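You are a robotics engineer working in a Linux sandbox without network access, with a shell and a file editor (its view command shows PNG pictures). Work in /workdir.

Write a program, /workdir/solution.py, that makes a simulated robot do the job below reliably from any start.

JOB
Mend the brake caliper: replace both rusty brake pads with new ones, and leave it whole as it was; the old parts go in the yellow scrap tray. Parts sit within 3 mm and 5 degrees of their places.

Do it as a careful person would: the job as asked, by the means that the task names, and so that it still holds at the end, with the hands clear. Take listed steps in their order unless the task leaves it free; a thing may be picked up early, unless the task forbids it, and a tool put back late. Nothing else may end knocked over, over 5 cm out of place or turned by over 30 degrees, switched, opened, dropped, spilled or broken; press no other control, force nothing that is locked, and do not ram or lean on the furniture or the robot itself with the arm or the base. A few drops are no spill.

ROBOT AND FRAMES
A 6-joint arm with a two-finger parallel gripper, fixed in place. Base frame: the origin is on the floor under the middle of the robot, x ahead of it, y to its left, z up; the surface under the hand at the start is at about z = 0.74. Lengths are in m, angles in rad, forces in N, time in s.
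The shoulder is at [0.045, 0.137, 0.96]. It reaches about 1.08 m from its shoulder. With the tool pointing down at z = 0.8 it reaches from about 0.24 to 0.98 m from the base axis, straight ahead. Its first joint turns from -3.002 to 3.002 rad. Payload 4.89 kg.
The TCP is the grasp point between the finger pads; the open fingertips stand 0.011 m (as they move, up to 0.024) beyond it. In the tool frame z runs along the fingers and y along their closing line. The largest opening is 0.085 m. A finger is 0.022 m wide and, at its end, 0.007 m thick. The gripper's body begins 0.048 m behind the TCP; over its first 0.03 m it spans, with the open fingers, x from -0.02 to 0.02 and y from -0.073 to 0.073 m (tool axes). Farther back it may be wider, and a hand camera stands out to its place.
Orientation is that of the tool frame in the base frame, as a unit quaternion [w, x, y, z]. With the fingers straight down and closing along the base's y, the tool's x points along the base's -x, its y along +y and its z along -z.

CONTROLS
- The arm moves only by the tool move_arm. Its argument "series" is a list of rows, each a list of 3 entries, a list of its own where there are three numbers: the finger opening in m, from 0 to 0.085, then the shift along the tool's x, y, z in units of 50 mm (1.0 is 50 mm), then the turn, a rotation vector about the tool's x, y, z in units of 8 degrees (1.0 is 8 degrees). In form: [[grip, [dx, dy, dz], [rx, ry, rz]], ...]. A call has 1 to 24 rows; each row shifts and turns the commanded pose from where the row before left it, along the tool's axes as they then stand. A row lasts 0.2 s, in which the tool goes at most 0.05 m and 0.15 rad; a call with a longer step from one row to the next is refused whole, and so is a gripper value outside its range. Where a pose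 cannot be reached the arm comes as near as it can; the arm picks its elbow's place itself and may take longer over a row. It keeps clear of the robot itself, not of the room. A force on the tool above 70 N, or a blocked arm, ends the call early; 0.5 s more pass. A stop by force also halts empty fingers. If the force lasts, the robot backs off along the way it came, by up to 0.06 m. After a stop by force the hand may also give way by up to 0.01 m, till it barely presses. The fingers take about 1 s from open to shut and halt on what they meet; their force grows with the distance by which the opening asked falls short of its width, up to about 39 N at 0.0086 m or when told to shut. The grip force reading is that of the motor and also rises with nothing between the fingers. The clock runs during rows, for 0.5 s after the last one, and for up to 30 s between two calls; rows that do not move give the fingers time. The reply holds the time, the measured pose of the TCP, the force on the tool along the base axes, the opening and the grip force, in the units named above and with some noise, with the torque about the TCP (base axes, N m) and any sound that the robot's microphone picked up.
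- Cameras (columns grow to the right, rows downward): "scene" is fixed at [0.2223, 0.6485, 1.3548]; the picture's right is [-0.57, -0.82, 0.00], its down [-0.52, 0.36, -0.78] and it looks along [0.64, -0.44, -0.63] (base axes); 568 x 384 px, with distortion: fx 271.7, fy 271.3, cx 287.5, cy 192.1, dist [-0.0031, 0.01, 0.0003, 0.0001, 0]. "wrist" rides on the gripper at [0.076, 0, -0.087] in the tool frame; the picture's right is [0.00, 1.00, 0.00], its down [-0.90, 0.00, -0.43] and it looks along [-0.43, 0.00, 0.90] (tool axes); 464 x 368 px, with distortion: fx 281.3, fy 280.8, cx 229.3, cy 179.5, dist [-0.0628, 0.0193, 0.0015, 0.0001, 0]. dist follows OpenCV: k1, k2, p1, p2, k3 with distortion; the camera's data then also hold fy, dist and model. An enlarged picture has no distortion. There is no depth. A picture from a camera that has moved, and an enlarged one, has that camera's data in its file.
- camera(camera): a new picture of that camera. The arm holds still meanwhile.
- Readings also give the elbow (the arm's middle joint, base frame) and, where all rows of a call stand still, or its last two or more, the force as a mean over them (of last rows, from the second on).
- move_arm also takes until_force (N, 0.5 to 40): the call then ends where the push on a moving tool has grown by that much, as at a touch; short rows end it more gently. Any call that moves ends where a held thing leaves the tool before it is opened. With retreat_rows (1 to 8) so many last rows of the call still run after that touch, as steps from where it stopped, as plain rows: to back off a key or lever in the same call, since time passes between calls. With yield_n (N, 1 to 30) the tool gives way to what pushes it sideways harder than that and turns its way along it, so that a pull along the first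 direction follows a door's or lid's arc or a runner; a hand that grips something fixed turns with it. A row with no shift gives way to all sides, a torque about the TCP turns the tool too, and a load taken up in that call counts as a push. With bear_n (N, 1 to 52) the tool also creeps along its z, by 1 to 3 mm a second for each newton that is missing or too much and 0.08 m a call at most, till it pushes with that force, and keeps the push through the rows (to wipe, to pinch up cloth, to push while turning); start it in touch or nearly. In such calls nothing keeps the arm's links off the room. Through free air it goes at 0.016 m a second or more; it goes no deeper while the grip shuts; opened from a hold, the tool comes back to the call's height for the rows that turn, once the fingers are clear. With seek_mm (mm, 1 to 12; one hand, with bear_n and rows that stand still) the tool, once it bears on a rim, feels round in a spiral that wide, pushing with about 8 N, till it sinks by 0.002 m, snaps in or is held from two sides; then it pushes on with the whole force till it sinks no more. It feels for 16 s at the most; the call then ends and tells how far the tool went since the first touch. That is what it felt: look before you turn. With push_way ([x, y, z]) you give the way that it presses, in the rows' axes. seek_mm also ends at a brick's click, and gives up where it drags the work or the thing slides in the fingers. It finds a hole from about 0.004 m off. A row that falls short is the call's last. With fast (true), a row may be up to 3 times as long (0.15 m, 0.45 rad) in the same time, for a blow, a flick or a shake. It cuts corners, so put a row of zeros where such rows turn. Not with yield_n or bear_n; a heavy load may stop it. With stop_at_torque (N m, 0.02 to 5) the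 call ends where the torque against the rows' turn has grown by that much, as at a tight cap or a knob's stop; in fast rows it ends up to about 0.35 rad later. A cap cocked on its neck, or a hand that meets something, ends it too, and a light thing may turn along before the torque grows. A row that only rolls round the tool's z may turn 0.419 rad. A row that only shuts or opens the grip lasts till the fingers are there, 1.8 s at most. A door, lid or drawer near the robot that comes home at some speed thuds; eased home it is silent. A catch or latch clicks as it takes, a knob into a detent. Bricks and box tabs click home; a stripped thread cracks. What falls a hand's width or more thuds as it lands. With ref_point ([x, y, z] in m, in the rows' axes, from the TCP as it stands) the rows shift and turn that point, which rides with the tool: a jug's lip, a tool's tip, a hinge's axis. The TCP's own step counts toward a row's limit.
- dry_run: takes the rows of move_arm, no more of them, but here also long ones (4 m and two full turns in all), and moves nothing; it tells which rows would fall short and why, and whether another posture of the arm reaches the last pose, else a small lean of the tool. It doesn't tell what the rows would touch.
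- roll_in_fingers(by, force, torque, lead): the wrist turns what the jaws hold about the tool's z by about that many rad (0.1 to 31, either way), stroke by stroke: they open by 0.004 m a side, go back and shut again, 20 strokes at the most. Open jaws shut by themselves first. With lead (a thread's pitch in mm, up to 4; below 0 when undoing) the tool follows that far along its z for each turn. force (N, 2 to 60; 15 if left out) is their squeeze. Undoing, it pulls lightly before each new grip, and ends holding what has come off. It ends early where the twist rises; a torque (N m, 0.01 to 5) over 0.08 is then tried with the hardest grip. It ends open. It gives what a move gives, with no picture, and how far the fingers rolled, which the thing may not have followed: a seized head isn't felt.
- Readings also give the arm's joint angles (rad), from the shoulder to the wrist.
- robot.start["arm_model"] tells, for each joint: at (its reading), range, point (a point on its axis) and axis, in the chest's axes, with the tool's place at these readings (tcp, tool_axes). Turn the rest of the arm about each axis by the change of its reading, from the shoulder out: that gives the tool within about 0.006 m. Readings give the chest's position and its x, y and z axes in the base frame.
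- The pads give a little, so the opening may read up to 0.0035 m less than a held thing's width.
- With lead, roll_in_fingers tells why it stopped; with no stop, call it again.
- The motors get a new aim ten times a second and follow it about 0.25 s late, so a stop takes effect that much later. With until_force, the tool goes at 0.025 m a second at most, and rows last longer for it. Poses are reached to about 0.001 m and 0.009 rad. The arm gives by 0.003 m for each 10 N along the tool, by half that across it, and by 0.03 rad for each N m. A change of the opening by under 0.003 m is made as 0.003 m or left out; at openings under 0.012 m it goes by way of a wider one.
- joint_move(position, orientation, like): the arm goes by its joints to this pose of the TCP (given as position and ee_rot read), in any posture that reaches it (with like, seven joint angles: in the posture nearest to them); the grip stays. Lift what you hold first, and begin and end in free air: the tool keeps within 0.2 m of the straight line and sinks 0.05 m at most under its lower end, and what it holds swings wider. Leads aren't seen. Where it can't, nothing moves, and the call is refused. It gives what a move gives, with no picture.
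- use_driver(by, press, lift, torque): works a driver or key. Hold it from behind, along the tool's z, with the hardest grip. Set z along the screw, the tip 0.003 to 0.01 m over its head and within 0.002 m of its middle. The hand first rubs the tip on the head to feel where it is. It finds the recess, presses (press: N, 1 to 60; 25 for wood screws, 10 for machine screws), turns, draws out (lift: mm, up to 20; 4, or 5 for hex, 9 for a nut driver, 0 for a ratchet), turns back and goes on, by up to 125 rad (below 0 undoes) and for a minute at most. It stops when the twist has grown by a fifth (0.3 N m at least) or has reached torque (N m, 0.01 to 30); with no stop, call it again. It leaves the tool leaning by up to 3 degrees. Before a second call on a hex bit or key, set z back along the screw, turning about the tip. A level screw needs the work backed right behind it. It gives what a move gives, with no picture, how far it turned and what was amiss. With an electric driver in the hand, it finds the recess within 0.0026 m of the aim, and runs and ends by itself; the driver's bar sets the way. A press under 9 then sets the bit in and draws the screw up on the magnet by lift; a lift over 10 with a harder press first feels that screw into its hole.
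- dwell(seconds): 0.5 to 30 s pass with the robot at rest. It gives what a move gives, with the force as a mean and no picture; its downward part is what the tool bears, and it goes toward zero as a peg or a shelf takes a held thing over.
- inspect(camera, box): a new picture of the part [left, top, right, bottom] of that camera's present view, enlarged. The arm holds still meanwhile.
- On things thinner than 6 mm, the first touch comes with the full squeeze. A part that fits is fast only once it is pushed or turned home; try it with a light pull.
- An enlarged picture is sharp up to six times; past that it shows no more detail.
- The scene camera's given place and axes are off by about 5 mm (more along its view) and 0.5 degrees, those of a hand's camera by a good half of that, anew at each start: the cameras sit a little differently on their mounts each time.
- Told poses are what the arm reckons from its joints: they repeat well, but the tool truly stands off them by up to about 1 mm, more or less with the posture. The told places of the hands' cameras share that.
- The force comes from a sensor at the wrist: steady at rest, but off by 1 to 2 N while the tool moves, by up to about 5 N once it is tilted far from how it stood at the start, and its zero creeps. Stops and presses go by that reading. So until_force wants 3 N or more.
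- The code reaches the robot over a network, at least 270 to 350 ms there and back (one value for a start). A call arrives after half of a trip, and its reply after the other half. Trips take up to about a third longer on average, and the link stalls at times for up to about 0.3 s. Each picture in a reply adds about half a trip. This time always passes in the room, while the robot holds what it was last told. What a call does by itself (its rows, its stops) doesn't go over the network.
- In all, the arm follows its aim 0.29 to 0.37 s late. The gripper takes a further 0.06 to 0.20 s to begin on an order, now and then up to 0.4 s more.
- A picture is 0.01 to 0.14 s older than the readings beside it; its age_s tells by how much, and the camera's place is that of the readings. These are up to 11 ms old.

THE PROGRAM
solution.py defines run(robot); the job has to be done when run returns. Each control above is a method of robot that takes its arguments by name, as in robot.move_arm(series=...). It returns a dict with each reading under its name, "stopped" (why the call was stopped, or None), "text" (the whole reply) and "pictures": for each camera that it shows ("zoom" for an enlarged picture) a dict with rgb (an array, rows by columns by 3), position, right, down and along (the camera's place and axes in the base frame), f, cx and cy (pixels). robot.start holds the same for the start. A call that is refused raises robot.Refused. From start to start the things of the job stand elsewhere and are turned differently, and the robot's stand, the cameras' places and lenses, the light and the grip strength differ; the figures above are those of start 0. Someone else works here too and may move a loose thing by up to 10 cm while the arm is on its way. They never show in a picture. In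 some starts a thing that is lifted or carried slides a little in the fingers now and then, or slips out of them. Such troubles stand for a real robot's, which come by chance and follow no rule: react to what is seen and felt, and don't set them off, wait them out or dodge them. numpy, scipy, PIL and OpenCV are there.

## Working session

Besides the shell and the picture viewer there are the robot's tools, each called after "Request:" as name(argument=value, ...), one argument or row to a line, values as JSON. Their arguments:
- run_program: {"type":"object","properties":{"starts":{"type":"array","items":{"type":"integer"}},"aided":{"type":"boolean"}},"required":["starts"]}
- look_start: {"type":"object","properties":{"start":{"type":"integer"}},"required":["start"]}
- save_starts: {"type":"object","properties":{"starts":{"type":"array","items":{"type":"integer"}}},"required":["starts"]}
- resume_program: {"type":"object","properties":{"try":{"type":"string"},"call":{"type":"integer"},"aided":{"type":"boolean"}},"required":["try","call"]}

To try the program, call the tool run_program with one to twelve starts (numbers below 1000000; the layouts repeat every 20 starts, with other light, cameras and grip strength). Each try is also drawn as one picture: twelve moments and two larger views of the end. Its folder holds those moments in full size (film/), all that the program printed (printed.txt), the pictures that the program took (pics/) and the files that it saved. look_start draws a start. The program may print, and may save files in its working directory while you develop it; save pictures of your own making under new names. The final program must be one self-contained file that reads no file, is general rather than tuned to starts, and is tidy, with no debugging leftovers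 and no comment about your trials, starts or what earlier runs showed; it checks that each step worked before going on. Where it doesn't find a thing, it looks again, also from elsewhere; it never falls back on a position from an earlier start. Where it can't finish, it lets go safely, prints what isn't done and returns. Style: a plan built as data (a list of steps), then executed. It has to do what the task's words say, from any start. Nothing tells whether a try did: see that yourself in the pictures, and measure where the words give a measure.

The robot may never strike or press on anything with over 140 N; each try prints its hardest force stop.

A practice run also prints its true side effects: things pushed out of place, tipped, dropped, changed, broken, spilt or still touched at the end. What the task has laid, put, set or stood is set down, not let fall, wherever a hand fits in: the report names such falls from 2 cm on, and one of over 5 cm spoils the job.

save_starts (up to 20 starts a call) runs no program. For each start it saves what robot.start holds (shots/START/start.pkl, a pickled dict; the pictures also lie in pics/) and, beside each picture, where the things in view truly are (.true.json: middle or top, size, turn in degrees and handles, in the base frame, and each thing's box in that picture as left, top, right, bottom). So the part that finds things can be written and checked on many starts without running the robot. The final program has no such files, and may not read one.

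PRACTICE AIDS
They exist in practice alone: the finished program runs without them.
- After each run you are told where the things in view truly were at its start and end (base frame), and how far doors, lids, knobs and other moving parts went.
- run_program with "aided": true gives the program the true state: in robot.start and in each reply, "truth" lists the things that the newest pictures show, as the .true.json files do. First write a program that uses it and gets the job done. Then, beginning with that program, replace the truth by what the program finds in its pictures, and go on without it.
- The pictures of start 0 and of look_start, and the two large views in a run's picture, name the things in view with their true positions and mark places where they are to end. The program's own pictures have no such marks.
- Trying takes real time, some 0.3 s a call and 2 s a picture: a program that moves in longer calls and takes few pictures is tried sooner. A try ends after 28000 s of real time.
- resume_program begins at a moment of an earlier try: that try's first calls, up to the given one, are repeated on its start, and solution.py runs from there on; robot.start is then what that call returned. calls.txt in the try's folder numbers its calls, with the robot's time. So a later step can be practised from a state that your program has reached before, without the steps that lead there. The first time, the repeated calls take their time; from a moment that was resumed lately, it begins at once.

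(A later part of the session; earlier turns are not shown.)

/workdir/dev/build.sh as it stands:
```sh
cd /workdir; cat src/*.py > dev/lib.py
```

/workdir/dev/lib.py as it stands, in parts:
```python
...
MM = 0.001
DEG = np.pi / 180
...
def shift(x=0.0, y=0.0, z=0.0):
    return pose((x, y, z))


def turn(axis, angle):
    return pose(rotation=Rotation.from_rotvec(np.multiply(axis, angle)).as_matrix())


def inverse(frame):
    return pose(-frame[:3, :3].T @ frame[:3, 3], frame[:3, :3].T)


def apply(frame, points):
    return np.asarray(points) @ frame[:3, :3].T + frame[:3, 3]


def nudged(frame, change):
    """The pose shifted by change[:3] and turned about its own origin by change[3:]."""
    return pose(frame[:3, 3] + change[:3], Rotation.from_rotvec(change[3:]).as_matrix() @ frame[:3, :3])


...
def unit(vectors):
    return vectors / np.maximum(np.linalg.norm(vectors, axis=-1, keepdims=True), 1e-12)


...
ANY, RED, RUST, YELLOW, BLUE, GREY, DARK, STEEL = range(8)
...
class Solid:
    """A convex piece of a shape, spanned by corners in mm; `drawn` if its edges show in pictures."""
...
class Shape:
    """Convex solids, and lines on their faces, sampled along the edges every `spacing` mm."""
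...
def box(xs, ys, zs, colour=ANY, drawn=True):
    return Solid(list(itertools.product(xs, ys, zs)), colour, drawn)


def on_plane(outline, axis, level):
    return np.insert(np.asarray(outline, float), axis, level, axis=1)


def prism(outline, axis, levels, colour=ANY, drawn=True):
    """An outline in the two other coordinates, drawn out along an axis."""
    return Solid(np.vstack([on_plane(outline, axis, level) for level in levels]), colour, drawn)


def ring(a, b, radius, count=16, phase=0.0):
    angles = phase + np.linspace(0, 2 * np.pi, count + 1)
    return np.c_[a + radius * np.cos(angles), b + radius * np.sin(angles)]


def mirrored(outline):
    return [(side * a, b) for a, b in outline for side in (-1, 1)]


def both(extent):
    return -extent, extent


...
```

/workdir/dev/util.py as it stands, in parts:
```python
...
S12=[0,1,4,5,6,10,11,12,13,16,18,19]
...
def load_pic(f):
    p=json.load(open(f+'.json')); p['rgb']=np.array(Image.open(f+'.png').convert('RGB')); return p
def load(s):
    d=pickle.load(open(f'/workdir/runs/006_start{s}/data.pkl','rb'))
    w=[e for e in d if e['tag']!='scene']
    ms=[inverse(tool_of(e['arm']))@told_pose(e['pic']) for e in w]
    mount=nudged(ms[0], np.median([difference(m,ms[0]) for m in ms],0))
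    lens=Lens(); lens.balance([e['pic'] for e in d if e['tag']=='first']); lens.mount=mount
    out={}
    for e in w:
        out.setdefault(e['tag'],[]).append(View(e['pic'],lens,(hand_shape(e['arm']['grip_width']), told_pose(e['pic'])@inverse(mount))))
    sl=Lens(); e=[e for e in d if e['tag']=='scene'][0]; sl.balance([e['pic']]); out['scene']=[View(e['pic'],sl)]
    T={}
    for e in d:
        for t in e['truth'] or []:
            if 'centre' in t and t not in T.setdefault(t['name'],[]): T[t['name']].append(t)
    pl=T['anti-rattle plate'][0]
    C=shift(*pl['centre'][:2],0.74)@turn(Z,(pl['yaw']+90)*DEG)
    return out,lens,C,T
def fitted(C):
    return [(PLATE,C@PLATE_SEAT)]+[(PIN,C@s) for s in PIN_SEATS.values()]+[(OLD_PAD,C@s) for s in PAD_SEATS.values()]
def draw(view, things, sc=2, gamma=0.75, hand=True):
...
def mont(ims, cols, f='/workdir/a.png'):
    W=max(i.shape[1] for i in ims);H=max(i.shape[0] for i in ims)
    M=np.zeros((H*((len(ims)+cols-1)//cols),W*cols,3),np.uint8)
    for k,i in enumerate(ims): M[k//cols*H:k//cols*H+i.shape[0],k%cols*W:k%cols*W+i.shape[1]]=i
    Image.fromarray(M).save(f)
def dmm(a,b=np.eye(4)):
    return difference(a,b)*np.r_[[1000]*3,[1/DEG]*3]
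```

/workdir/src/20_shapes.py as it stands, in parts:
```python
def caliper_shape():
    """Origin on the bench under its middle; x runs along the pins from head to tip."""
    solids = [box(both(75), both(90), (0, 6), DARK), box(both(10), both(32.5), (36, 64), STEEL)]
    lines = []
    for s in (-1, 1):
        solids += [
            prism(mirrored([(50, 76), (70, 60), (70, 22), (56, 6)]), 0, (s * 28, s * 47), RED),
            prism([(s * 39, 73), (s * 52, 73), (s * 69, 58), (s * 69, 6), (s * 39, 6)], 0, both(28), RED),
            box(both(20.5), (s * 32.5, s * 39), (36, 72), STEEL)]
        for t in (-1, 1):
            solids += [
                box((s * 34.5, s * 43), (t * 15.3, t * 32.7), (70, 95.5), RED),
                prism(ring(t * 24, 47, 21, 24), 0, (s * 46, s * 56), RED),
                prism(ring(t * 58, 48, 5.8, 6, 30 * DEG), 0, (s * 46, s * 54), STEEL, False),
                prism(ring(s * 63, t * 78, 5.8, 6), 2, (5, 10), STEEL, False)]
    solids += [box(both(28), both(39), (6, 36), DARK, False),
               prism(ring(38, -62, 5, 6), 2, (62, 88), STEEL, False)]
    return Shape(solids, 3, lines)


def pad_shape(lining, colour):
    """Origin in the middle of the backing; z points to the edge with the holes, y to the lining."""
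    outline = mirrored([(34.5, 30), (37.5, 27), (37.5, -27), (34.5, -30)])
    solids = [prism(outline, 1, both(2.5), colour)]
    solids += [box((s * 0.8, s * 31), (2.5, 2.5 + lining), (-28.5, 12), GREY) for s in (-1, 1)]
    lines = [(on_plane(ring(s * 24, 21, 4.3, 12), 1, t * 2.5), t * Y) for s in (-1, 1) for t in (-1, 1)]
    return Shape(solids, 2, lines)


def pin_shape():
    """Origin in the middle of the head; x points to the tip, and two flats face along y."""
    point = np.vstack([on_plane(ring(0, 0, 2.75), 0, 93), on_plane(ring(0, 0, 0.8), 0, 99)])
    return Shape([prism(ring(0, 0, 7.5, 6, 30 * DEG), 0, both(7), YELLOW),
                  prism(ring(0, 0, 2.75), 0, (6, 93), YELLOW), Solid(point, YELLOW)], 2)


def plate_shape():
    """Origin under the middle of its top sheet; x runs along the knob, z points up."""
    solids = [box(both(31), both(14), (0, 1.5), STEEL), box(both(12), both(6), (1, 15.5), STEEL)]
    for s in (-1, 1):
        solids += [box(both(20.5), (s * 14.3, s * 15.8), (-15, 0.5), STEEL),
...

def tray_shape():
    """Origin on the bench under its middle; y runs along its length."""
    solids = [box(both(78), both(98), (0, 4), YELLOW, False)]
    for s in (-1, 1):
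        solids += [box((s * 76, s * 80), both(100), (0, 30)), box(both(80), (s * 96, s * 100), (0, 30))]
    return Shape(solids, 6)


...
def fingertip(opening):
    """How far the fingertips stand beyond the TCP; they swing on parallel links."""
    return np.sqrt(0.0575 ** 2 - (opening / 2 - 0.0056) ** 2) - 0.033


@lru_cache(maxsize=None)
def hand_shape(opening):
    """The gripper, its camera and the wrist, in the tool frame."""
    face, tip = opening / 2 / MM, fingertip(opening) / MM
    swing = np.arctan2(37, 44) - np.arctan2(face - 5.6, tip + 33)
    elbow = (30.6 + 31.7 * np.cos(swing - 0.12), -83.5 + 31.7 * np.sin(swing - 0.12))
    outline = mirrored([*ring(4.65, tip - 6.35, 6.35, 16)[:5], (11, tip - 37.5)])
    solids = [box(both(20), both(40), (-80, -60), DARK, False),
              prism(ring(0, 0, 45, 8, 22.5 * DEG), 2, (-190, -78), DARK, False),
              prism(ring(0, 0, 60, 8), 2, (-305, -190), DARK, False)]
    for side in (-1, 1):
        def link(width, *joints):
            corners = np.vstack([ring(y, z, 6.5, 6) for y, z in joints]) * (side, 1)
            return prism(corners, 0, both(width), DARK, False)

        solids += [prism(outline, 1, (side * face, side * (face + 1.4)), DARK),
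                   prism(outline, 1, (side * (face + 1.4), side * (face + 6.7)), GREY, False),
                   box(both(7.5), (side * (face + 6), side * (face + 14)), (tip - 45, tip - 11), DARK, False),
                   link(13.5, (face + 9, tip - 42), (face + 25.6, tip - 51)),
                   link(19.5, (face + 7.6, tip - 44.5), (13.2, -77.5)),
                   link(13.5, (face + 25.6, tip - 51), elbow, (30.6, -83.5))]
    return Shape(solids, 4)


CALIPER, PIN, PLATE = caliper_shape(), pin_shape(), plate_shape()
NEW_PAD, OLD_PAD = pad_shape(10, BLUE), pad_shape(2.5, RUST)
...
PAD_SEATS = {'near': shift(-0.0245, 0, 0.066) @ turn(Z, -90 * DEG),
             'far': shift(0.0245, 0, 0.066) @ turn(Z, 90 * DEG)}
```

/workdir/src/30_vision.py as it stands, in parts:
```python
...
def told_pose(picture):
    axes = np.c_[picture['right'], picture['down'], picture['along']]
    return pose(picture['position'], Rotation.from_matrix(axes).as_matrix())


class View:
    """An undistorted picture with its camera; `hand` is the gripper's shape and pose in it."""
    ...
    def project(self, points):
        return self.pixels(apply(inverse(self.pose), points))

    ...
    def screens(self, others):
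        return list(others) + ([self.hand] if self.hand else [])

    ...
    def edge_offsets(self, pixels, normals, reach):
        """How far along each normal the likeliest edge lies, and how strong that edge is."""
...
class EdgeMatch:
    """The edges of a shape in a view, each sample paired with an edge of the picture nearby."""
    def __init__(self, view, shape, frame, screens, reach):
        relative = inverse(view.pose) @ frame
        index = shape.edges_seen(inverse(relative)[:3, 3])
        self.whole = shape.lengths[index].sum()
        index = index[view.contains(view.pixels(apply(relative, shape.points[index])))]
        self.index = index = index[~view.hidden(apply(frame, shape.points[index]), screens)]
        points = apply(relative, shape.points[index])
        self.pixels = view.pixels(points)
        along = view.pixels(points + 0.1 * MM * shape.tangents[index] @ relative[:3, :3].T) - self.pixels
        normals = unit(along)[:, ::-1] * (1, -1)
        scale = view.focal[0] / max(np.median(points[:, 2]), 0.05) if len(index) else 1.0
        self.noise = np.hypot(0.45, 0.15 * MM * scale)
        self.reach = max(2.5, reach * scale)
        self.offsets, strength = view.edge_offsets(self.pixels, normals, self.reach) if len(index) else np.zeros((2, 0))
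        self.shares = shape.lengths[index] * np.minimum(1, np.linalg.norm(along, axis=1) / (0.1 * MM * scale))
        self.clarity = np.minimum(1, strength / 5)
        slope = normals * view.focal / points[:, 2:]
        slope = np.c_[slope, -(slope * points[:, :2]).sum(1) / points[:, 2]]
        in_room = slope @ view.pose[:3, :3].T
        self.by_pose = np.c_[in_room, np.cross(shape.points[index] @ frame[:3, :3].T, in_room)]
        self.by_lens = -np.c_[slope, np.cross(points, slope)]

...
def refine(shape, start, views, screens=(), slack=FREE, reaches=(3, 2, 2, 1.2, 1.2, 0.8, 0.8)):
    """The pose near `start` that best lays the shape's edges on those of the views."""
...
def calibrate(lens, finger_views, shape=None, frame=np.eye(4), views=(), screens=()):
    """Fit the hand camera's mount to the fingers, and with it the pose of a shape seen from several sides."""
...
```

```bash
cd /workdir/runs/007_start0; grep -E '^(jaw|press)' log.txt | cut -c1-130
```

```text
jaw 0.085 [0.5498 0.3595 0.7505] F [0.2, 0.0, 1.0] [-0.01, 0.05, 0.01] w 0.0852 0.4 t 9.4 None {'mean force': [0.31, 0.01, 1.02]}
press [0.5499 0.3596 0.7505] err [0.1 0.1 2. ] [ 0.    0.11 -0.11] F [-1.1, -0.3, 5.4] [-0.15, -0.03, -0.01] w 0.0852 0.2 t 11.4 {
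jaw 0.075 [0.5502 0.3607 0.7547] F [0.5, 0.2, 0.8] [-0.03, 0.08, 0.0] w 0.0753 0.2 t 21.1 None {'mean force': [0.47, 0.32, 0.83]}
press [0.5502 0.3608 0.7544] err [0.  0.1 1.7] [-0.11 -0.23 -0.11] F [0.2, 0.1, 4.5] [-0.03, 0.11, 0.01] w 0.0756 0.4 t 23.1 {'mea
jaw 0.05 [0.5501 0.3595 0.7605] F [0.5, 0.5, 0.8] [-0.07, 0.11, 0.01] w 0.0504 0.1 t 32.5 None {'mean force': [0.5, 0.5, 0.8]}
press [0.5502 0.3595 0.7604] err [0.1 0.  1.9] [ 0.   -0.23 -0.11] F [-0.5, 0.0, 5.4] [-0.1, 0.15, 0.0] w 0.0504 0.5 t 34.4 {'mean
jaw 0.02 [0.5492 0.36   0.7636] F [0.3, -0.2, 1.5] [0.04, 0.06, 0.01] w 0.0204 0.0 t 43.6 None {'mean force': [0.31, -0.17, 1.6]}
press [0.5492 0.36   0.7636] err [0. 0. 2.] [ 0.   -0.23 -0.11] F [-0.8, -0.8, 6.1] [0.04, 0.11, 0.0] w 0.0204 0.0 t 45.5 {'mean f
jaw 0.0 [0.5502 0.3598 0.7637] F [0.8, 0.3, 0.5] [-0.05, 0.11, 0.02] w 0.0 28.5 t 54.5 None {'mean force': [0.56, 0.28, 0.27]}
press [0.5502 0.3599 0.7636] err [0.  0.1 1.9] [-0.11 -0.23  0.46] F [0.3, -0.3, 5.1] [-0.03, 0.21, -0.02] w 0.0 27.9 t 56.4 {'mea
jaw 0.075 [0.5502 0.3607 0.7572] F [0.1, -0.8, -1.0] [0.07, 0.1, -0.01] w 0.0747 0.3 t 66.5 None {'mean force': [0.2, -0.71, -0.83
press [0.5503 0.3608 0.7571] err [0.1 0.1 1.9] [-0.04  0.03 -0.11] F [-0.9, -0.9, 4.3] [0.06, 0.13, 0.04] w 0.0753 0.5 t 68.4 {'me
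jaw 0.075 [0.5496 0.3598 0.7582] F [0.0, 0.8, 1.9] [-0.08, 0.21, -0.08] w 0.0747 0.0 t 79.7 None {'mean force': [0.12, 0.8, 1.79]}
press [0.5498 0.3598 0.7581] err [0.2 0.  1.9] [ 0.04  0.23 -0.11] F [0.3, 0.6, 6.8] [-0.01, 0.15, -0.07] w 0.0753 0.0 t 81.6 {'me
jaw 0.02 [0.5507 0.3599 0.7677] F [0.5, 0.9, 1.2] [-0.13, 0.01, 0.02] w 0.0204 0.1 t 91.4 None {'mean force': [0.52, 0.84, 1.29]}
press [0.5506 0.3604 0.767 ] err [-0.1  0.5  1.3] [ 0.23 -0.09 -0.21] F [0.0, 1.9, 4.2] [-0.08, 0.0, 0.03] w 0.0204 0.0 t 93.3 {'m
```

```bash
cd /workdir
python3 - <<'EOF'
s=open('/workdir/src/20_shapes.py').read()
s=s.replace('''def hand_shape(opening):
    """The gripper, its camera and the wrist, in the tool frame."""
    face, tip = opening / 2 / MM, fingertip(opening) / MM
''','''def hand_shape(opening, as_seen=False):
    """The gripper and the wrist in the tool frame; in pictures the pads reach beyond what touches."""
    face, tip = opening / 2 / MM, fingertip(opening) / MM
''')
s=s.replace('''    outline = mirrored([*ring(4.65, tip - 6.35, 6.35, 16)[:5], (11, tip - 37.5)])
''','''    if as_seen:
        tip += 2.7
    end = ring(6, tip - 5, 5, 16)[:5] if as_seen else [(11, tip)]
    outline = mirrored([*end, (11, tip - 37.5)])
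''')
open('/workdir/src/20_shapes.py','w').write(s)
s=open('/workdir/src/30_vision.py').read()
s=s.replace("        normals = unit(along)[:, ::-1] * (1, -1)","        self.normals = normals = unit(along)[:, ::-1] * (1, -1)")
open('/workdir/src/30_vision.py','w').write(s)
s=open('/workdir/dev/util.py').read()
s=s.replace("hand_shape(e['arm']['grip_width'])","hand_shape(e['arm']['grip_width'],True)")
s+='''
def planes_fit(items, sym=(0,1), reaches=(4,4,3,3,3,2.5,2.5,2.5,2.5)):
    keys={}; ms=[]
    for view,sh,fr,scr,off in items:
        m=EdgeMatch(view,sh,fr,scr,0.001)
        if not len(m.index): continue
        g=m.by_pose[:,:3]@fr[:3,:3]; J=np.zeros((len(g),200))
        for k,i in enumerate(m.index):
            n1,n2=sh.normals[:,i]; p=sh.points[i]
            if n1@n2>0.9999: continue
            A=np.linalg.inv(np.array([n1,n2,sh.tangents[i]]))
            for j,n in enumerate((n1,n2)):
                nn=n.copy(); pp=p.copy()
                for ax in sym:
                    if pp[ax]<0: nn[ax]*=-1; pp[ax]*=-1
                key=tuple(np.round(nn,2)+0.0)+(round(float(nn@(pp-off))*1000+.001,1),)
                if sh is PIN: key=(key[0],0,0,key[3])
                J[k,keys.setdefault(key,len(keys))]+=g[k]@A[:,j]/1000
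        ms.append((view,m,J))
    n=len(keys); x=np.zeros(n)
    for r in reaches:
        H=np.eye(n); b=-x.copy()
        for view,m,J in ms:
            J=J[:,:n]; m.reach=r
            m.offsets,st=view.edge_offsets(m.pixels+m.normals*(J@x)[:,None],m.normals,r); m.clarity=np.minimum(1,st/5)
            H+=(J.T*m.weights*5)@J; b+=(J.T*m.weights*5)@m.offsets
        x+=np.linalg.solve(H,b)
    sd=np.sqrt(np.diag(np.linalg.inv(H)))
    print('; '.join(f"{tuple(float(a) for a in k[:3])} {k[3]}->{k[3]+x[i]:.2f}".replace('.0,',',').replace('.0)',')') for k,i in sorted(keys.items()) if sd[i]<0.15))
def run_views(run, ids, lens):
    out=[]
    for i in ids:
        p=load_pic(f'/workdir/runs/{run}/pics/{i:03d}_zoom'); out.append(View(p,lens,(hand_shape(0.0852,True),told_pose(p)@inverse(lens.mount))))
    return out
def pad_truth(t):
    F=shift(*t['centre'])@turn(Z,t['yaw']*DEG)@turn(X,-t['tilt']*DEG)
    return F@shift(y=-0.005)
'''
open('/workdir/dev/util.py','w').write(s)
EOF
cat > dev/t3.py <<'EOF'
from util import *
cal=pickle.load(open('cal.pkl','rb'))
fi=[];fj=[];pi=[];ci=[];ims=[]
for s in S12:
    v,lens,C,T=load(s); F,lens.correction=cal[s]
    F=calibrate(lens,v['fing'][:2],CALIPER,F,v['cal'],fitted(F))
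    print(s,dmm(inverse(C)@F),dmm(lens.correction))
    for k,w in enumerate(v['fing']):
        c=w.hand[0].solids[-6].corners
        (fi if k<2 else fj).append((w,*w.hand,[],np.array([0,c[:,1].min(),c[:,2].max()])))
    ci+=[(w,CALIPER,F,w.screens(fitted(F)),0) for w in v['cal']+v['firstzoom']]
    for k,t in enumerate(T['new brake pad']):
        if t['tilt']==8:
            vs=[w for w in v['pad'] if np.linalg.norm(w.project(np.array(t['centre']))-w.size/2)<40]
            P=refine(NEW_PAD,pad_truth(t),vs); pi+=[(w,NEW_PAD,P,[],0) for w in vs]
            if s<5: print('   pad',dmm(inverse(pad_truth(t))@P))
            if s==12: ims+=[draw(vs[0],[(NEW_PAD,P)],1.4)]
    if s==12: ims+=[draw(w,[w.hand],1.4,hand=False) for w in v['fing'][::2]]
    if s==0:
        vs=run_views('005_start0',[43,72,74,77,80,82,85,87,89,92],lens)
        it=[]
        for w in vs:
            sc=[(OLD_PAD,F@PAD_SEATS['far'])]; G=refine(CALIPER,F,[w],sc,slack=np.array([1,1,1,2,2,2])*1e-3); it.append((w,CALIPER,G,sc,0))
        print('open'); planes_fit(it[1:]); ims+=[draw(it[k][0],[(CALIPER,it[k][2]),(OLD_PAD,it[k][2]@PAD_SEATS['far'])],1.4) for k in (2,6,7)]
        vs=run_views('005_start0',[94,97,99,102],lens); P=refine(PLATE,shift(.51,.13,.755),vs)
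        it=[(w,PLATE,refine(PLATE,P,[w],slack=np.array([.5,.5,.5,2,2,2])*1e-3),[],0) for w in vs]; print('plate',dmm(P)); planes_fit(it); ims+=[draw(it[k][0],[it[k][1:3]],1.4) for k in (0,3)]
        vs=run_views('005_start0',[97,104,106],lens); it=[]
        for p in ((.476,.028,.7465),(.479,-.023,.7465)):
            P=refine(PIN,shift(*p)@turn(Y,2*DEG)@turn(X,30*DEG),vs); print('pin',dmm(P))
            it+=[(w,PIN,refine(PIN,P,[w],slack=np.array([.5,.5,.5,2,2,2])*1e-3),[],0) for w in vs]
        planes_fit(it,()); ims+=[draw(it[2][0],[it[2][1:3],it[5][1:3]],1.4)]
print('fing');planes_fit(fi); planes_fit(fj); print('pad'); planes_fit(pi,(0,)); print('cal'); planes_fit(ci)
mont(ims,3)
EOF
cd dev; python3 t3.py
```

```text
0 [ 0.22 -0.31  0.17 -0.04  0.05 -0.34] [-1.37  0.53  4.16  0.1   0.06  0.13]
   pad [ 0.11  0.74 -1.49  0.47  0.06 -0.44]
   pad [ 1.44  0.44 -3.01 -0.16  0.39 -0.43]
open
(-1, 0, 0) -34.5->-34.38; (-1, 0, 0) -28.0->-27.87; (0, -1, 0) -39.0->-38.87; (0, -1, 0) -32.5->-32.91; (0, -1, 0) -15.3->-15.02; (0, -0.99, -0.13) -9.1->-9.08; (0, -0.92, -0.38) -19.3->-19.20; (0, -0.92, 0.38) 16.6->16.72; (0, -0.79, 0.61) 30.4->30.61; (0, -0.61, 0.79) 43.5->43.76; (0, -0.38, 0.92) 55.1->55.35; (0, -0.13, 0.99) 64.3->64.54; (0, 0, 1) 6.0->5.28; (0, 0, 1) 72.0->73.14; (0, 0, 1) 73.0->73.17; (0, 0, 1) 76.0->75.46; (0, 0, 1) 95.5->95.10; (0, 0.13, 0.99) 70.6->70.86; (0, 0.38, 0.92) 73.4->73.68; (0, 0.61, 0.79) 72.7->73.00; (0, 0.62, 0.78) 90.6->90.65; (0, 0.66, 0.75) 89.1->89.30; (0, 0.79, 0.61) 68.5->68.72; (0, 0.92, -0.38) 25.0->25.29; (0, 0.92, 0.38) 61.0->61.33; (0, 0.99, -0.13) 38.5->38.76; (0, 0.99, 0.13) 50.8->50.84; (0, 1, 0) 32.5->31.96; (0, 1, 0) 32.7->32.83; (0, 1, 0) 39.0->38.87; (0, 1, 0) 69.0->68.93; (0, 1, 0) 70.0->69.88; (0, 1, 0) 90.0->89.92; (1, 0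, 0) 10.0->9.63; (1, 0, 0) 20.5->21.29; (1, 0, 0) 28.0->27.91; (1, 0, 0) 43.0->42.60; (1, 0, 0) 47.0->46.73; (1, 0, 0) 56.0->56.16; (1, 0, 0) 75.0->75.05
plate [511.19 129.49 754.72  -0.02  -0.21  -0.39]
(0, -1, 0) -14.3->-14.38; (0, 0, -1) 0.0->0.31; (0, 0, -1) 15.0->14.85; (0, 0, 1) -13.5->-13.45; (0, 0, 1) 0.5->0.48; (0, 0, 1) 1.5->1.39; (0, 0, 1) 15.5->15.02; (0, 1, 0) 6.0->5.89; (0, 1, 0) 14.0->13.80; (0, 1, 0) 15.8->15.74; (0, 1, 0) 31.0->30.73; (1, 0, 0) 12.0->11.70; (1, 0, 0) 20.5->20.41; (1, 0, 0) 31.0->30.92
pin [477.09  26.96 746.19  29.61   2.4    0.35]
pin [480.07 -23.65 746.22  29.78   2.31   0.24]
(-1, 0, 0) -93.0->-93.03; (-1, 0, 0) 7.0->6.68; (0, 0, 0) 2.7->2.88; (0, 0, 0) 6.5->6.55; (0.3, 0, 0) 30.8->30.77; (1, 0, 0) 7.0->7.01; (1, 0, 0) 93.0->93.04
1 [-0.25  0.36  0.31  0.15 -0.03  0.27] [ 0.65  0.97 -0.39 -0.1  -0.22 -0.21]
   pad [-0.12  1.59  4.74  2.01  1.11 -0.76]
   pad [ 0.04 -1.75  1.85 -0.53 -0.14 -0.32]
4 [-0.38  0.57  0.87 -0.03 -0.06  0.09] [-1.44 -0.65 -0.63 -0.05  0.24 -0.11]
   pad [ 0.27 -0.56 -0.03  0.77 -0.14 -0.08]
   pad [-0.32 -0.54  0.98  0.62  0.    0.28]
5 [-0.54 -0.24  0.24  0.02  0.11 -0.04] [-0.07 -0.47  3.56 -0.11 -0.21 -0.02]
6 [ 0.38 -0.35 -0.37 -0.06  0.02 -0.05] [ 0.43 -0.02  3.72  0.12 -0.01  0.16]
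10 [-0.6   0.9   0.39  0.04  0.05  0.2 ] [-0.93 -0.32 -0.15  0.02  0.02  0.27]
11 [-0.22  0.22 -1.26  0.08  0.11 -0.15] [ 0.47 -0.74 -0.8   0.07  0.13  0.12]
12 [-0.15  0.03 -0.2   0.06  0.04  0.08] [ 0.68  0.96  0.34 -0.18  0.17 -0.2 ]
13 [-0.03  0.34 -2.04  0.1   0.04  0.16] [ 0.86 -0.02 -2.31 -0.1  -0.15 -0.18]
16 [-0.04 -0.46  0.91  0.01  0.01  0.13] [-0.18  1.38 -1.84  0.24 -0.19  0.14]
18 [-0.25  0.2  -0.83  0.03 -0.01 -0.04] [ 0.67 -0.63  0.52  0.11  0.05  0.08]
19 [-0.07 -0.75  0.21  0.08 -0.04 -0.36] [-0.25 -0.39  1.16  0.21  0.08  0.  ]
fing
(0, -1, 0) 0.0->0.02; (0, 0, -1) 37.5->37.45; (0, 0, 1) 0.0->-0.08; (0, 1, 0) 1.4->1.47; (0.83, 0, 0.56) 7.1->7.02; (1, 0, 0) 11.0->10.97
(0, -1, 0) 0.0->-0.12; (0, 0, -1) 37.5->37.21; (0, 1, 0) 1.4->1.70; (1, 0, 0) 11.0->10.87
pad
(-1, 0, 0) -0.8->-1.15; (0, -1, 0) -2.5->-2.67; (0, -1, 0) 2.5->2.45; (0, 0, -1) 28.5->28.64; (0, 0, -1) 30.0->30.07; (0, 0, 1) 12.0->10.41; (0, 0, 1) 30.0->30.07; (0, 1, 0) 2.5->2.38; (0, 1, 0) 12.5->12.45; (0.71, 0, -0.71) 45.6->45.23; (0.71, 0, 0.71) 45.6->45.24; (1, 0, 0) 31.0->30.70; (1, 0, 0) 37.5->37.41
cal
(-1, 0, 0) -34.5->-34.30; (-1, 0, 0) -28.0->-27.90; (0, -1, 0) -39.0->-38.64; (0, -1, 0) -32.5->-32.61; (0, -1, 0) -15.3->-15.13; (0, -0.99, -0.13) -9.1->-9.19; (0, -0.99, 0.13) 3.2->3.41; (0, -0.92, 0.38) 16.6->16.85; (0, -0.79, 0.61) 30.4->30.81; (0, -0.61, 0.79) 43.5->43.76; (0, -0.38, 0.92) 55.1->55.30; (0, -0.13, 0.99) 64.3->64.53; (0, 0, -1) 0.0->-3.44; (0, 0, 1) 6.0->3.97; (0, 0, 1) 72.0->73.72; (0, 0, 1) 73.0->73.92; (0, 0, 1) 76.0->75.63; (0, 0, 1) 95.5->95.34; (0, 0.13, 0.99) 70.6->70.81; (0, 0.38, 0.92) 73.4->73.61; (0, 0.61, 0.79) 72.7->73.05; (0, 0.62, 0.78) 90.6->91.04; (0, 0.66, 0.75) 89.1->89.70; (0, 0.79, 0.61) 68.5->68.86; (0, 0.92, 0.38) 61.0->61.37; (0, 0.99, -0.13)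 38.5->38.59; (0, 0.99, 0.13) 50.8->50.73; (0, 1, 0) 32.7->32.78; (0, 1, 0) 39.0->38.65; (0, 1, 0) 69.0->68.65; (0, 1, 0) 70.0->69.94; (0, 1, 0) 90.0->90.32; (1, 0, 0) 10.0->9.80; (1, 0, 0) 20.5->19.93; (1, 0, 0) 28.0->27.80; (1, 0, 0) 43.0->42.91; (1, 0, 0) 47.0->47.02; (1, 0, 0) 56.0->56.36; (1, 0, 0) 75.0->75.45
```

View /workdir/a.png

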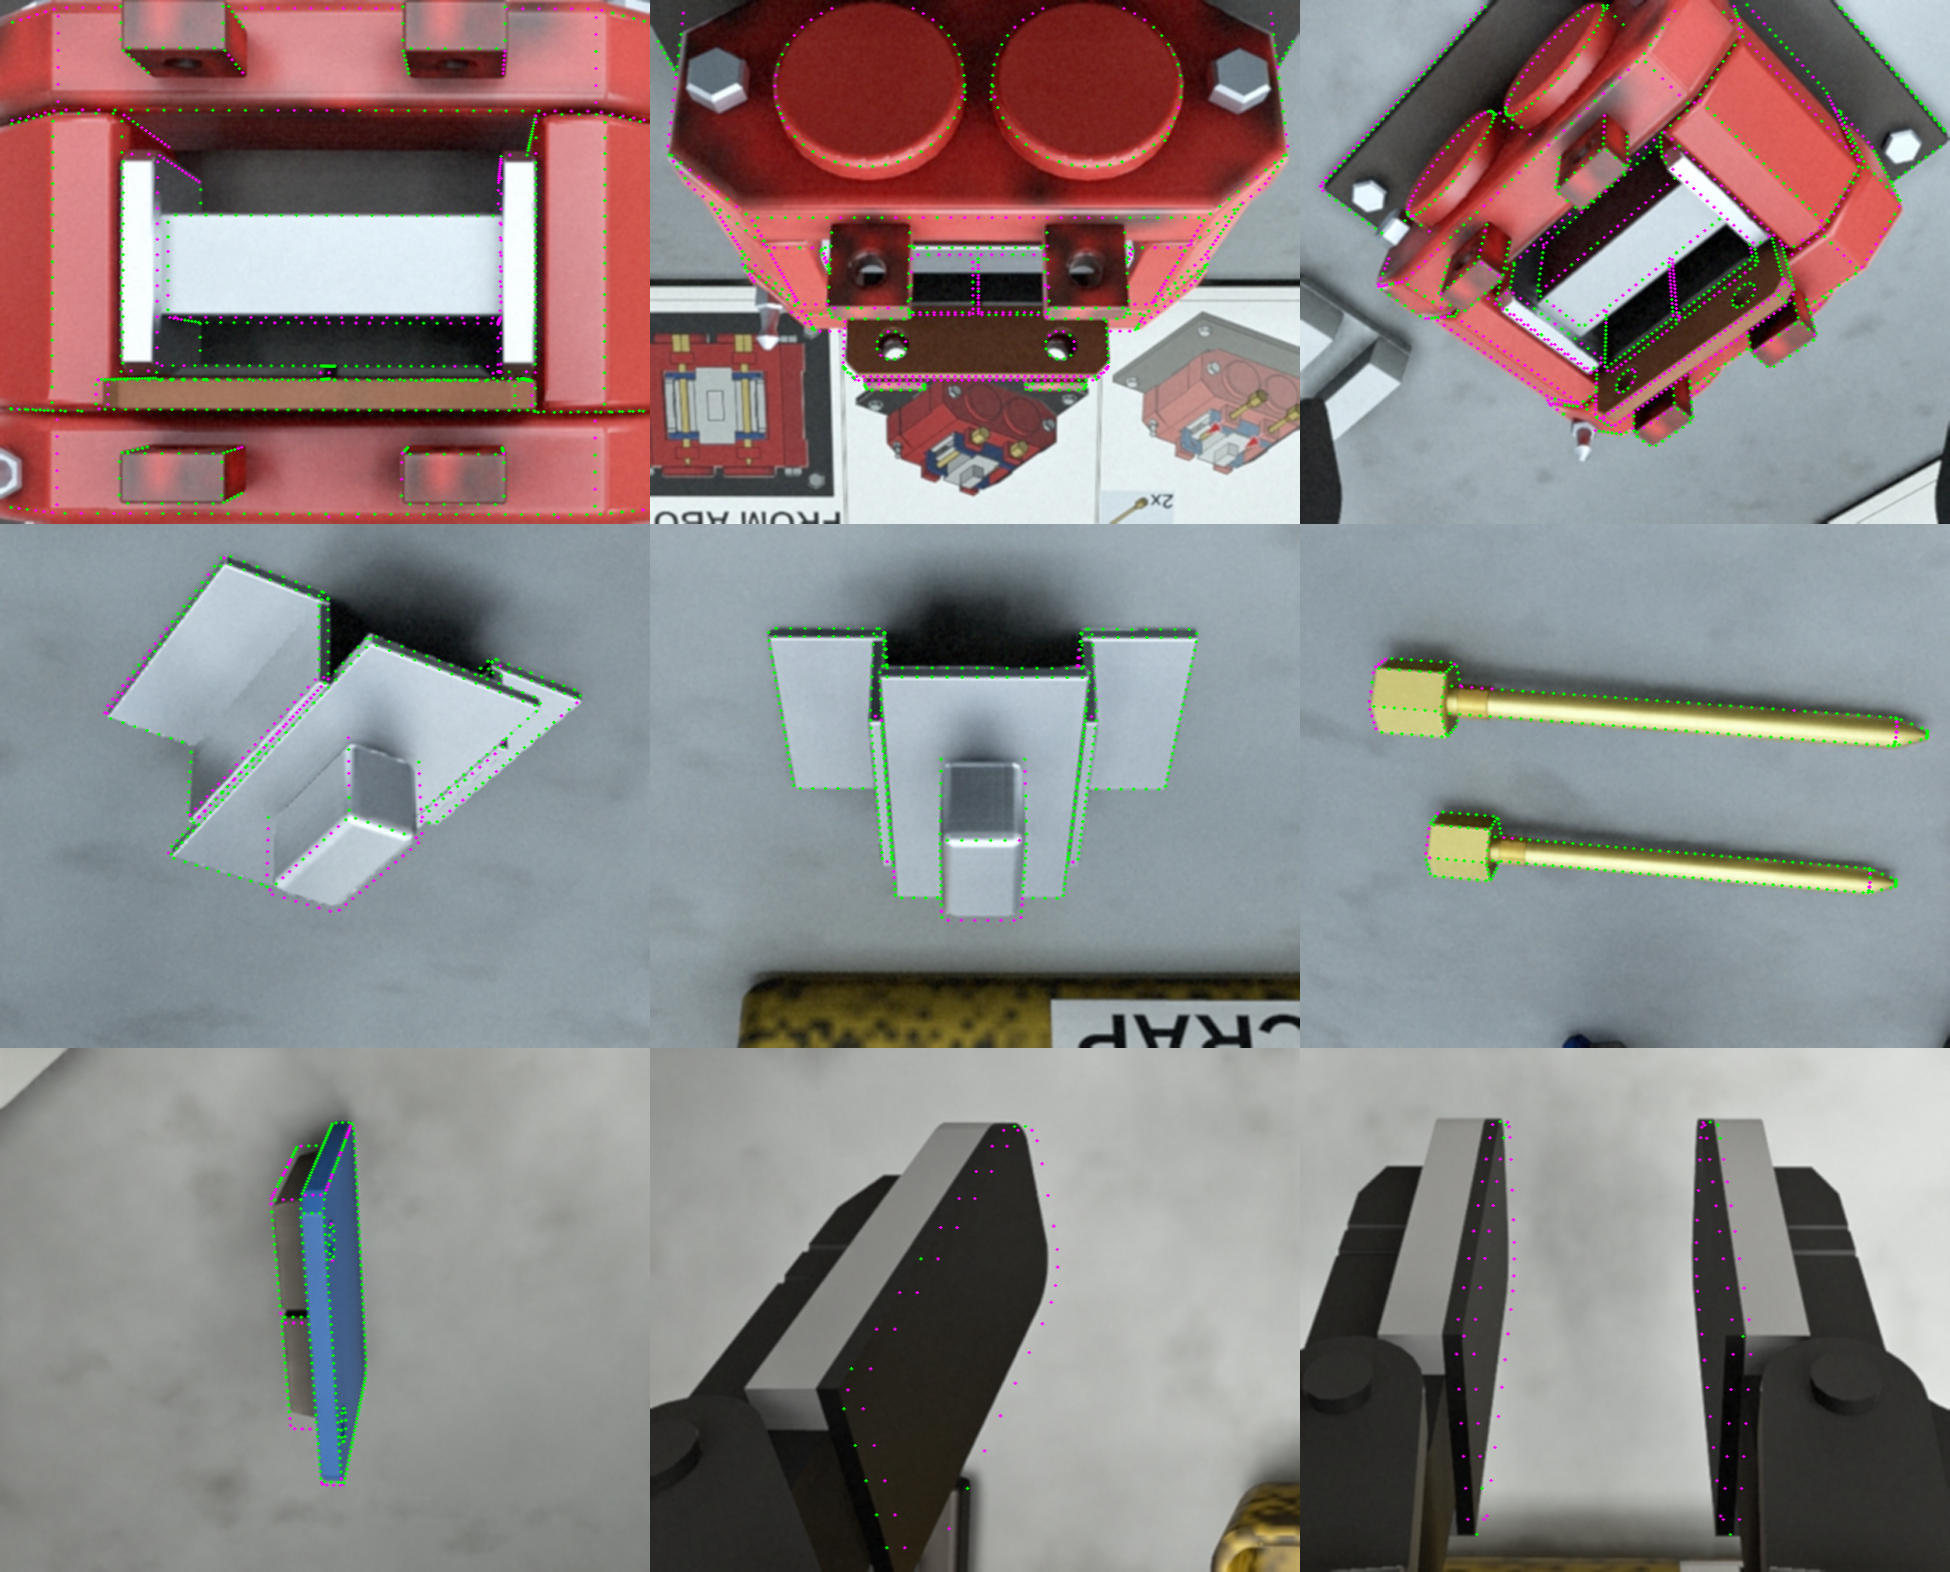

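```bash
cd /workdir; python3 - <<'EOF'
s=open('/workdir/src/20_shapes.py').read()
a=s.index('def caliper_shape'); b=s.index('def tray_shape')
s=s[:a]+'''def caliper_shape():
    """Origin on the bench under its middle; x runs along the pins from head to tip."""
    solids = [box(both(75), both(90), (0, 5), DARK), box(both(9.8), both(32.7), (36, 68), STEEL),
              box(both(28), both(39), (5, 35.8), DARK, False),
              prism(ring(38, -62, 5, 6), 2, (62, 86), STEEL, False)]
    for s in (-1, 1):
        bridge = [(s * 38.7, 74), (s * 51.8, 74), (s * 68.7, 59), (s * 68.7, 5), (s * 38.7, 5)]
        solids += [prism(mirrored([(52, 74.5), (70, 60), (70, 22), (56, 5)]), 0, (s * 27.9, s * 47), RED),
                   prism(bridge, 0, both(27.9), RED),
                   prism(mirrored([(19.8, 74), (21.3, 70), (21.3, 36)]), 1, (s * 32.7, s * 38.7), STEEL)]
        for t in (-1, 1):
            solids += [box((s * 34.3, s * 42.9), (t * 15.1, t * 32.9), (70, 95.3), RED),
                       prism(ring(t * 24, 47, 21.2, 24), 0, (s * 46, s * 56.2), RED),
                       prism(ring(t * 58, 48, 5.8, 6, 30 * DEG), 0, (s * 46, s * 54), STEEL, False),
                       prism(ring(s * 63, t * 78, 5.8, 6), 2, (4, 10), STEEL, False)]
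    return Shape(solids, 3)


def pad_shape(lining, colour):
    """Origin in the middle of the backing; z points to the edge with the holes, y to the lining."""
    outline = mirrored([(34.2, 30), (37.5, 26.7), (37.5, -26.7), (34.2, -30)])
    solids = [prism(outline, 1, both(2.5), colour)]
    solids += [box((s * 1.1, s * 30.8), (2.5, 2.5 + lining), (-28.6, 10), GREY) for s in (-1, 1)]
    lines = [(on_plane(ring(s * 24, 21, 4.3, 12), 1, t * 2.5), t * Y) for s in (-1, 1) for t in (-1, 1)]
    return Shape(solids, 2, lines)


def pin_shape():
    """Origin in the middle of the head; x points to the tip, and two flats face along y."""
    shank = [on_plane(ring(0, 0, radius), 0, level) for level, radius in ((6, 2.9), (92.5, 2.9), (99, 0.8))]
    return Shape([prism(ring(0, 0, 7.5, 6, 30 * DEG), 0, both(6.9), YELLOW), Solid(np.vstack(shank), YELLOW)], 2)


def plate_shape():
    """Origin under the middle of its top sheet; x runs along the knob, z points up."""
    solids = [box(both(30.9), both(13.9), (0, 1.4), STEEL), box(both(11.7), both(5.8), (1, 15.2), STEEL)]
    for s in (-1, 1):
        solids += [box(both(20.4), (s * 14.3, s * 15.7), (-14.9, 0.5), STEEL),
                   box(both(20.4), (s * 14.3, s * 30.8), (-14.9, -13.5), STEEL)]
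    return Shape(solids, 2)


'''+s[b:]
open('/workdir/src/20_shapes.py','w').write(s)
EOF
cat > dev/t4.py <<'EOF'
from util import *
from scipy.optimize import least_squares
cal=pickle.load(open('cal.pkl','rb'))
D={};ci=[];pi=[]
for s in S12:
    v,lens,C,T=load(s); F,lens.correction=cal[s]
    F=calibrate(lens,[],CALIPER,F,v['cal'],fitted(F)); cal[s]=(F,lens.correction.copy())
    D[s]=(v['fing'],lens)
    ci+=[(w,CALIPER,refine(CALIPER,F,[w],fitted(F),np.array([1,1,1,2,2,2])*1e-3,(1,1,.7,.7)),w.screens(fitted(F)),0) for w in v['cal']+v['firstzoom']]
pickle.dump(cal,open('cal.pkl','wb'))
planes_fit(ci)
def pts(q,w,side,big):
    e,dz,r,hw,th,tilt,e2,dz2,tilt2=q
    if not big: e,dz,tilt=e2,dz2,tilt2
    tip=fingertip(w)*1000+dz; f=w*500+e
    a=np.linspace(0,np.pi/2,7)
    sil=np.vstack([np.c_[hw-r+r*np.cos(a[3:]),tip-r+r*np.sin(a[3:])],np.c_[np.linspace(hw-r,r-hw,8)[1:-1],[tip]*6],np.c_[r-hw-r*np.sin(a),tip-r+r*np.cos(a)],np.c_[[-hw]*10,np.linspace(tip-r-2,tip-22,10)]])
    L=[on_plane(sil,1,f), np.c_[[hw]*14,[f+th]*14,np.linspace(tip-8,tip-35,14)], np.c_[[hw-r+r*.87]*6,np.linspace(f+.5,f+5.5,6),[tip-r+r*.49]*6]]
    out=[]
    for l in L:
        l=l.copy(); l[:,1]+=tilt*DEG*(l[:,2]-tip); l[:,1]*=side; out.append(l/1000)
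    return out
def proj(q,c,s):
    vs,lens=D[s]; lens.correction=cal[s][1]@nudged(np.eye(4),c*np.r_[[1e-3]*3,[DEG]*3]); o=[]
    d=W[s]
    for k,side in ((0,-1),(1,1),(2,-1),(2,1)):
        for l in pts(q,d[k],side,k<2): o.append((vs[k],vs[k].project(apply(vs[k].hand[1],l))))
    return o
W={s:[e['arm']['grip_width'] for e in pickle.load(open(f'/workdir/runs/006_start{s}/data.pkl','rb')) if e['tag']=='fing'] for s in S12}
x=np.r_[0.4,2.7,5,11,1.5,0,0.4,2.7,0,np.zeros(72)]
for reach in (14,8,4,3):
    tg={}
    for i,s in enumerate(S12):
        tg[s]=[]
        for w,p in proj(x[:9],x[9+6*i:15+6*i],s):
            n=unit(np.gradient(p,axis=0))[:,::-1]*(1,-1); o,st=w.edge_offsets(p,n,reach); tg[s].append((p+n*o[:,None],n,st>3))
    def res(x):
        r=[]
        for i,s in enumerate(S12):
            c=x[9+6*i:15+6*i]
            for (w,p),(t,n,ok) in zip(proj(x[:9],c,s),tg[s]): r.append(((p-t)*n).sum(1)*ok/0.5)
            r.append(c/np.r_[[.7]*3,[.2]*3])
        return np.concatenate(r)
    R=least_squares(res,x,loss='soft_l1',max_nfev=8); x=R.x; print(x[:9],np.median(abs(R.fun))*.5)
print(np.c_[x[9:].reshape(-1,6),[dmm(D[s][1].correction) for s in S12]]); print(np.mean([dmm(D[s][1].correction) for s in S12],0))
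EOF
cd dev; time python3 t4.py
```

```text
(-1, 0, 0) -34.3->-34.37; (-1, 0, 0) -27.9->-27.57; (0, -1, 0) -38.7->-38.63; (0, -1, 0) -32.7->-32.88; (0, -1, 0) -15.1->-15.10; (0, -0.99, -0.13) -8.9->-9.00; (0, -0.99, 0.13) 3.4->3.28; (0, -0.92, 0.38) 16.8->16.70; (0, -0.79, 0.61) 30.6->30.56; (0, -0.61, 0.79) 43.7->43.52; (0, -0.38, 0.92) 55.3->55.04; (0, -0.13, 0.99) 64.5->64.12; (0, 0, -1) 0.0->-1.04; (0, 0, 1) 5.0->4.76; (0, 0, 1) 74.0->74.27; (0, 0, 1) 74.5->74.29; (0, 0, 1) 95.3->95.01; (0, 0.13, 0.99) 70.8->70.46; (0, 0.38, 0.92) 73.6->73.35; (0, 0.61, 0.79) 72.9->72.74; (0, 0.63, 0.78) 90.6->90.32; (0, 0.66, 0.75) 89.7->89.90; (0, 0.79, 0.61) 68.7->68.85; (0, 0.92, 0.38) 61.2->61.24; (0, 0.99, -0.13) 38.7->38.84; (0, 0.99, 0.13) 50.9->50.79; (0, 1, 0) 32.7->32.97; (0, 1, 0) 32.9->32.89; (0, 1, 0) 38.7->38.63; (0, 1, 0) 68.7->68.66; (0, 1, 0) 70.0->70.53; (0, 1, 0) 90.0->90.06; (0.94, 0, 0.35) 44.5->43.80; (1, 0, 0) 9.8->9.32; (1, 0, 0) 21.3->21.77; (1, 0, 0) 27.9->27.66; (1, 0, 0) 42.9->42.87; (1, 0, 0) 47.0->46.96; (1, 0, 0) 56.2->56.19; (1, 0, 0) 75.0->75.09
[ 0.43  2.05  5.37 11.02  1.56  0.25  0.2   2.4   0.11] 0.8745248916132894
[ 0.44  2.04  5.26 11.1   1.51  0.29  0.19  2.26  0.06] 0.33225566106522625
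[ 0.44  2.01  5.15 11.07  1.52  0.3   0.19  2.22  0.04] 0.1872238600024711
[ 0.38  1.84  5.03 11.05  1.54  0.23  0.18  2.    0.04] 0.13342961164647532
[[ 0.2  -0.11  0.68  0.35 -0.05 -0.14 -1.79  0.13  4.4   0.33  0.07 -0.22]
 [ 0.47 -0.9  -1.33  0.09  0.23  0.15  0.81  0.71 -2.26 -0.31  0.02  0.3 ]
 [ 0.49 -1.25 -0.49  0.15 -0.15  0.13  0.   -1.55 -1.97  0.2  -0.11  0.03]
 [ 0.19 -0.61  1.19  0.25 -0.03  0.03 -0.23 -0.71  3.55  0.14 -0.15 -0.03]
 [ 0.09 -0.03  0.58  0.38 -0.04  0.09  0.38 -0.08  3.59  0.47 -0.02  0.11]
 [-0.93 -1.25 -1.1   0.19  0.07  0.34 -1.78 -0.98 -1.62  0.37  0.11  0.33]
 [-0.38  0.32  0.36  0.42  0.07 -0.04  0.15  0.21 -2.76  0.51  0.26  0.09]
 [ 0.15  0.66 -1.23  0.26 -0.06 -0.13  1.9   2.6  -0.18  0.3  -0.11 -0.19]
 [-0.87  0.22 -0.44 -0.37  0.47 -0.15 -0.53  0.64 -3.81 -0.42  0.45 -0.08]
 [ 0.39  0.12  0.29  0.37 -0.06  0.13 -0.03  1.14 -1.78  0.47 -0.24  0.21]
 [ 1.75  0.09  1.8   0.45  0.22  0.17  2.48 -0.49  1.69  0.45  0.2   0.21]
 [-0.02 -0.38 -0.14  0.38  0.06 -0.23  0.03 -1.3  -0.05  0.48  0.11 -0.36]]
[ 0.12  0.03 -0.1   0.25  0.05  0.03]
real	0m42.379s
user	0m46.392s
sys	0m0.424s
```

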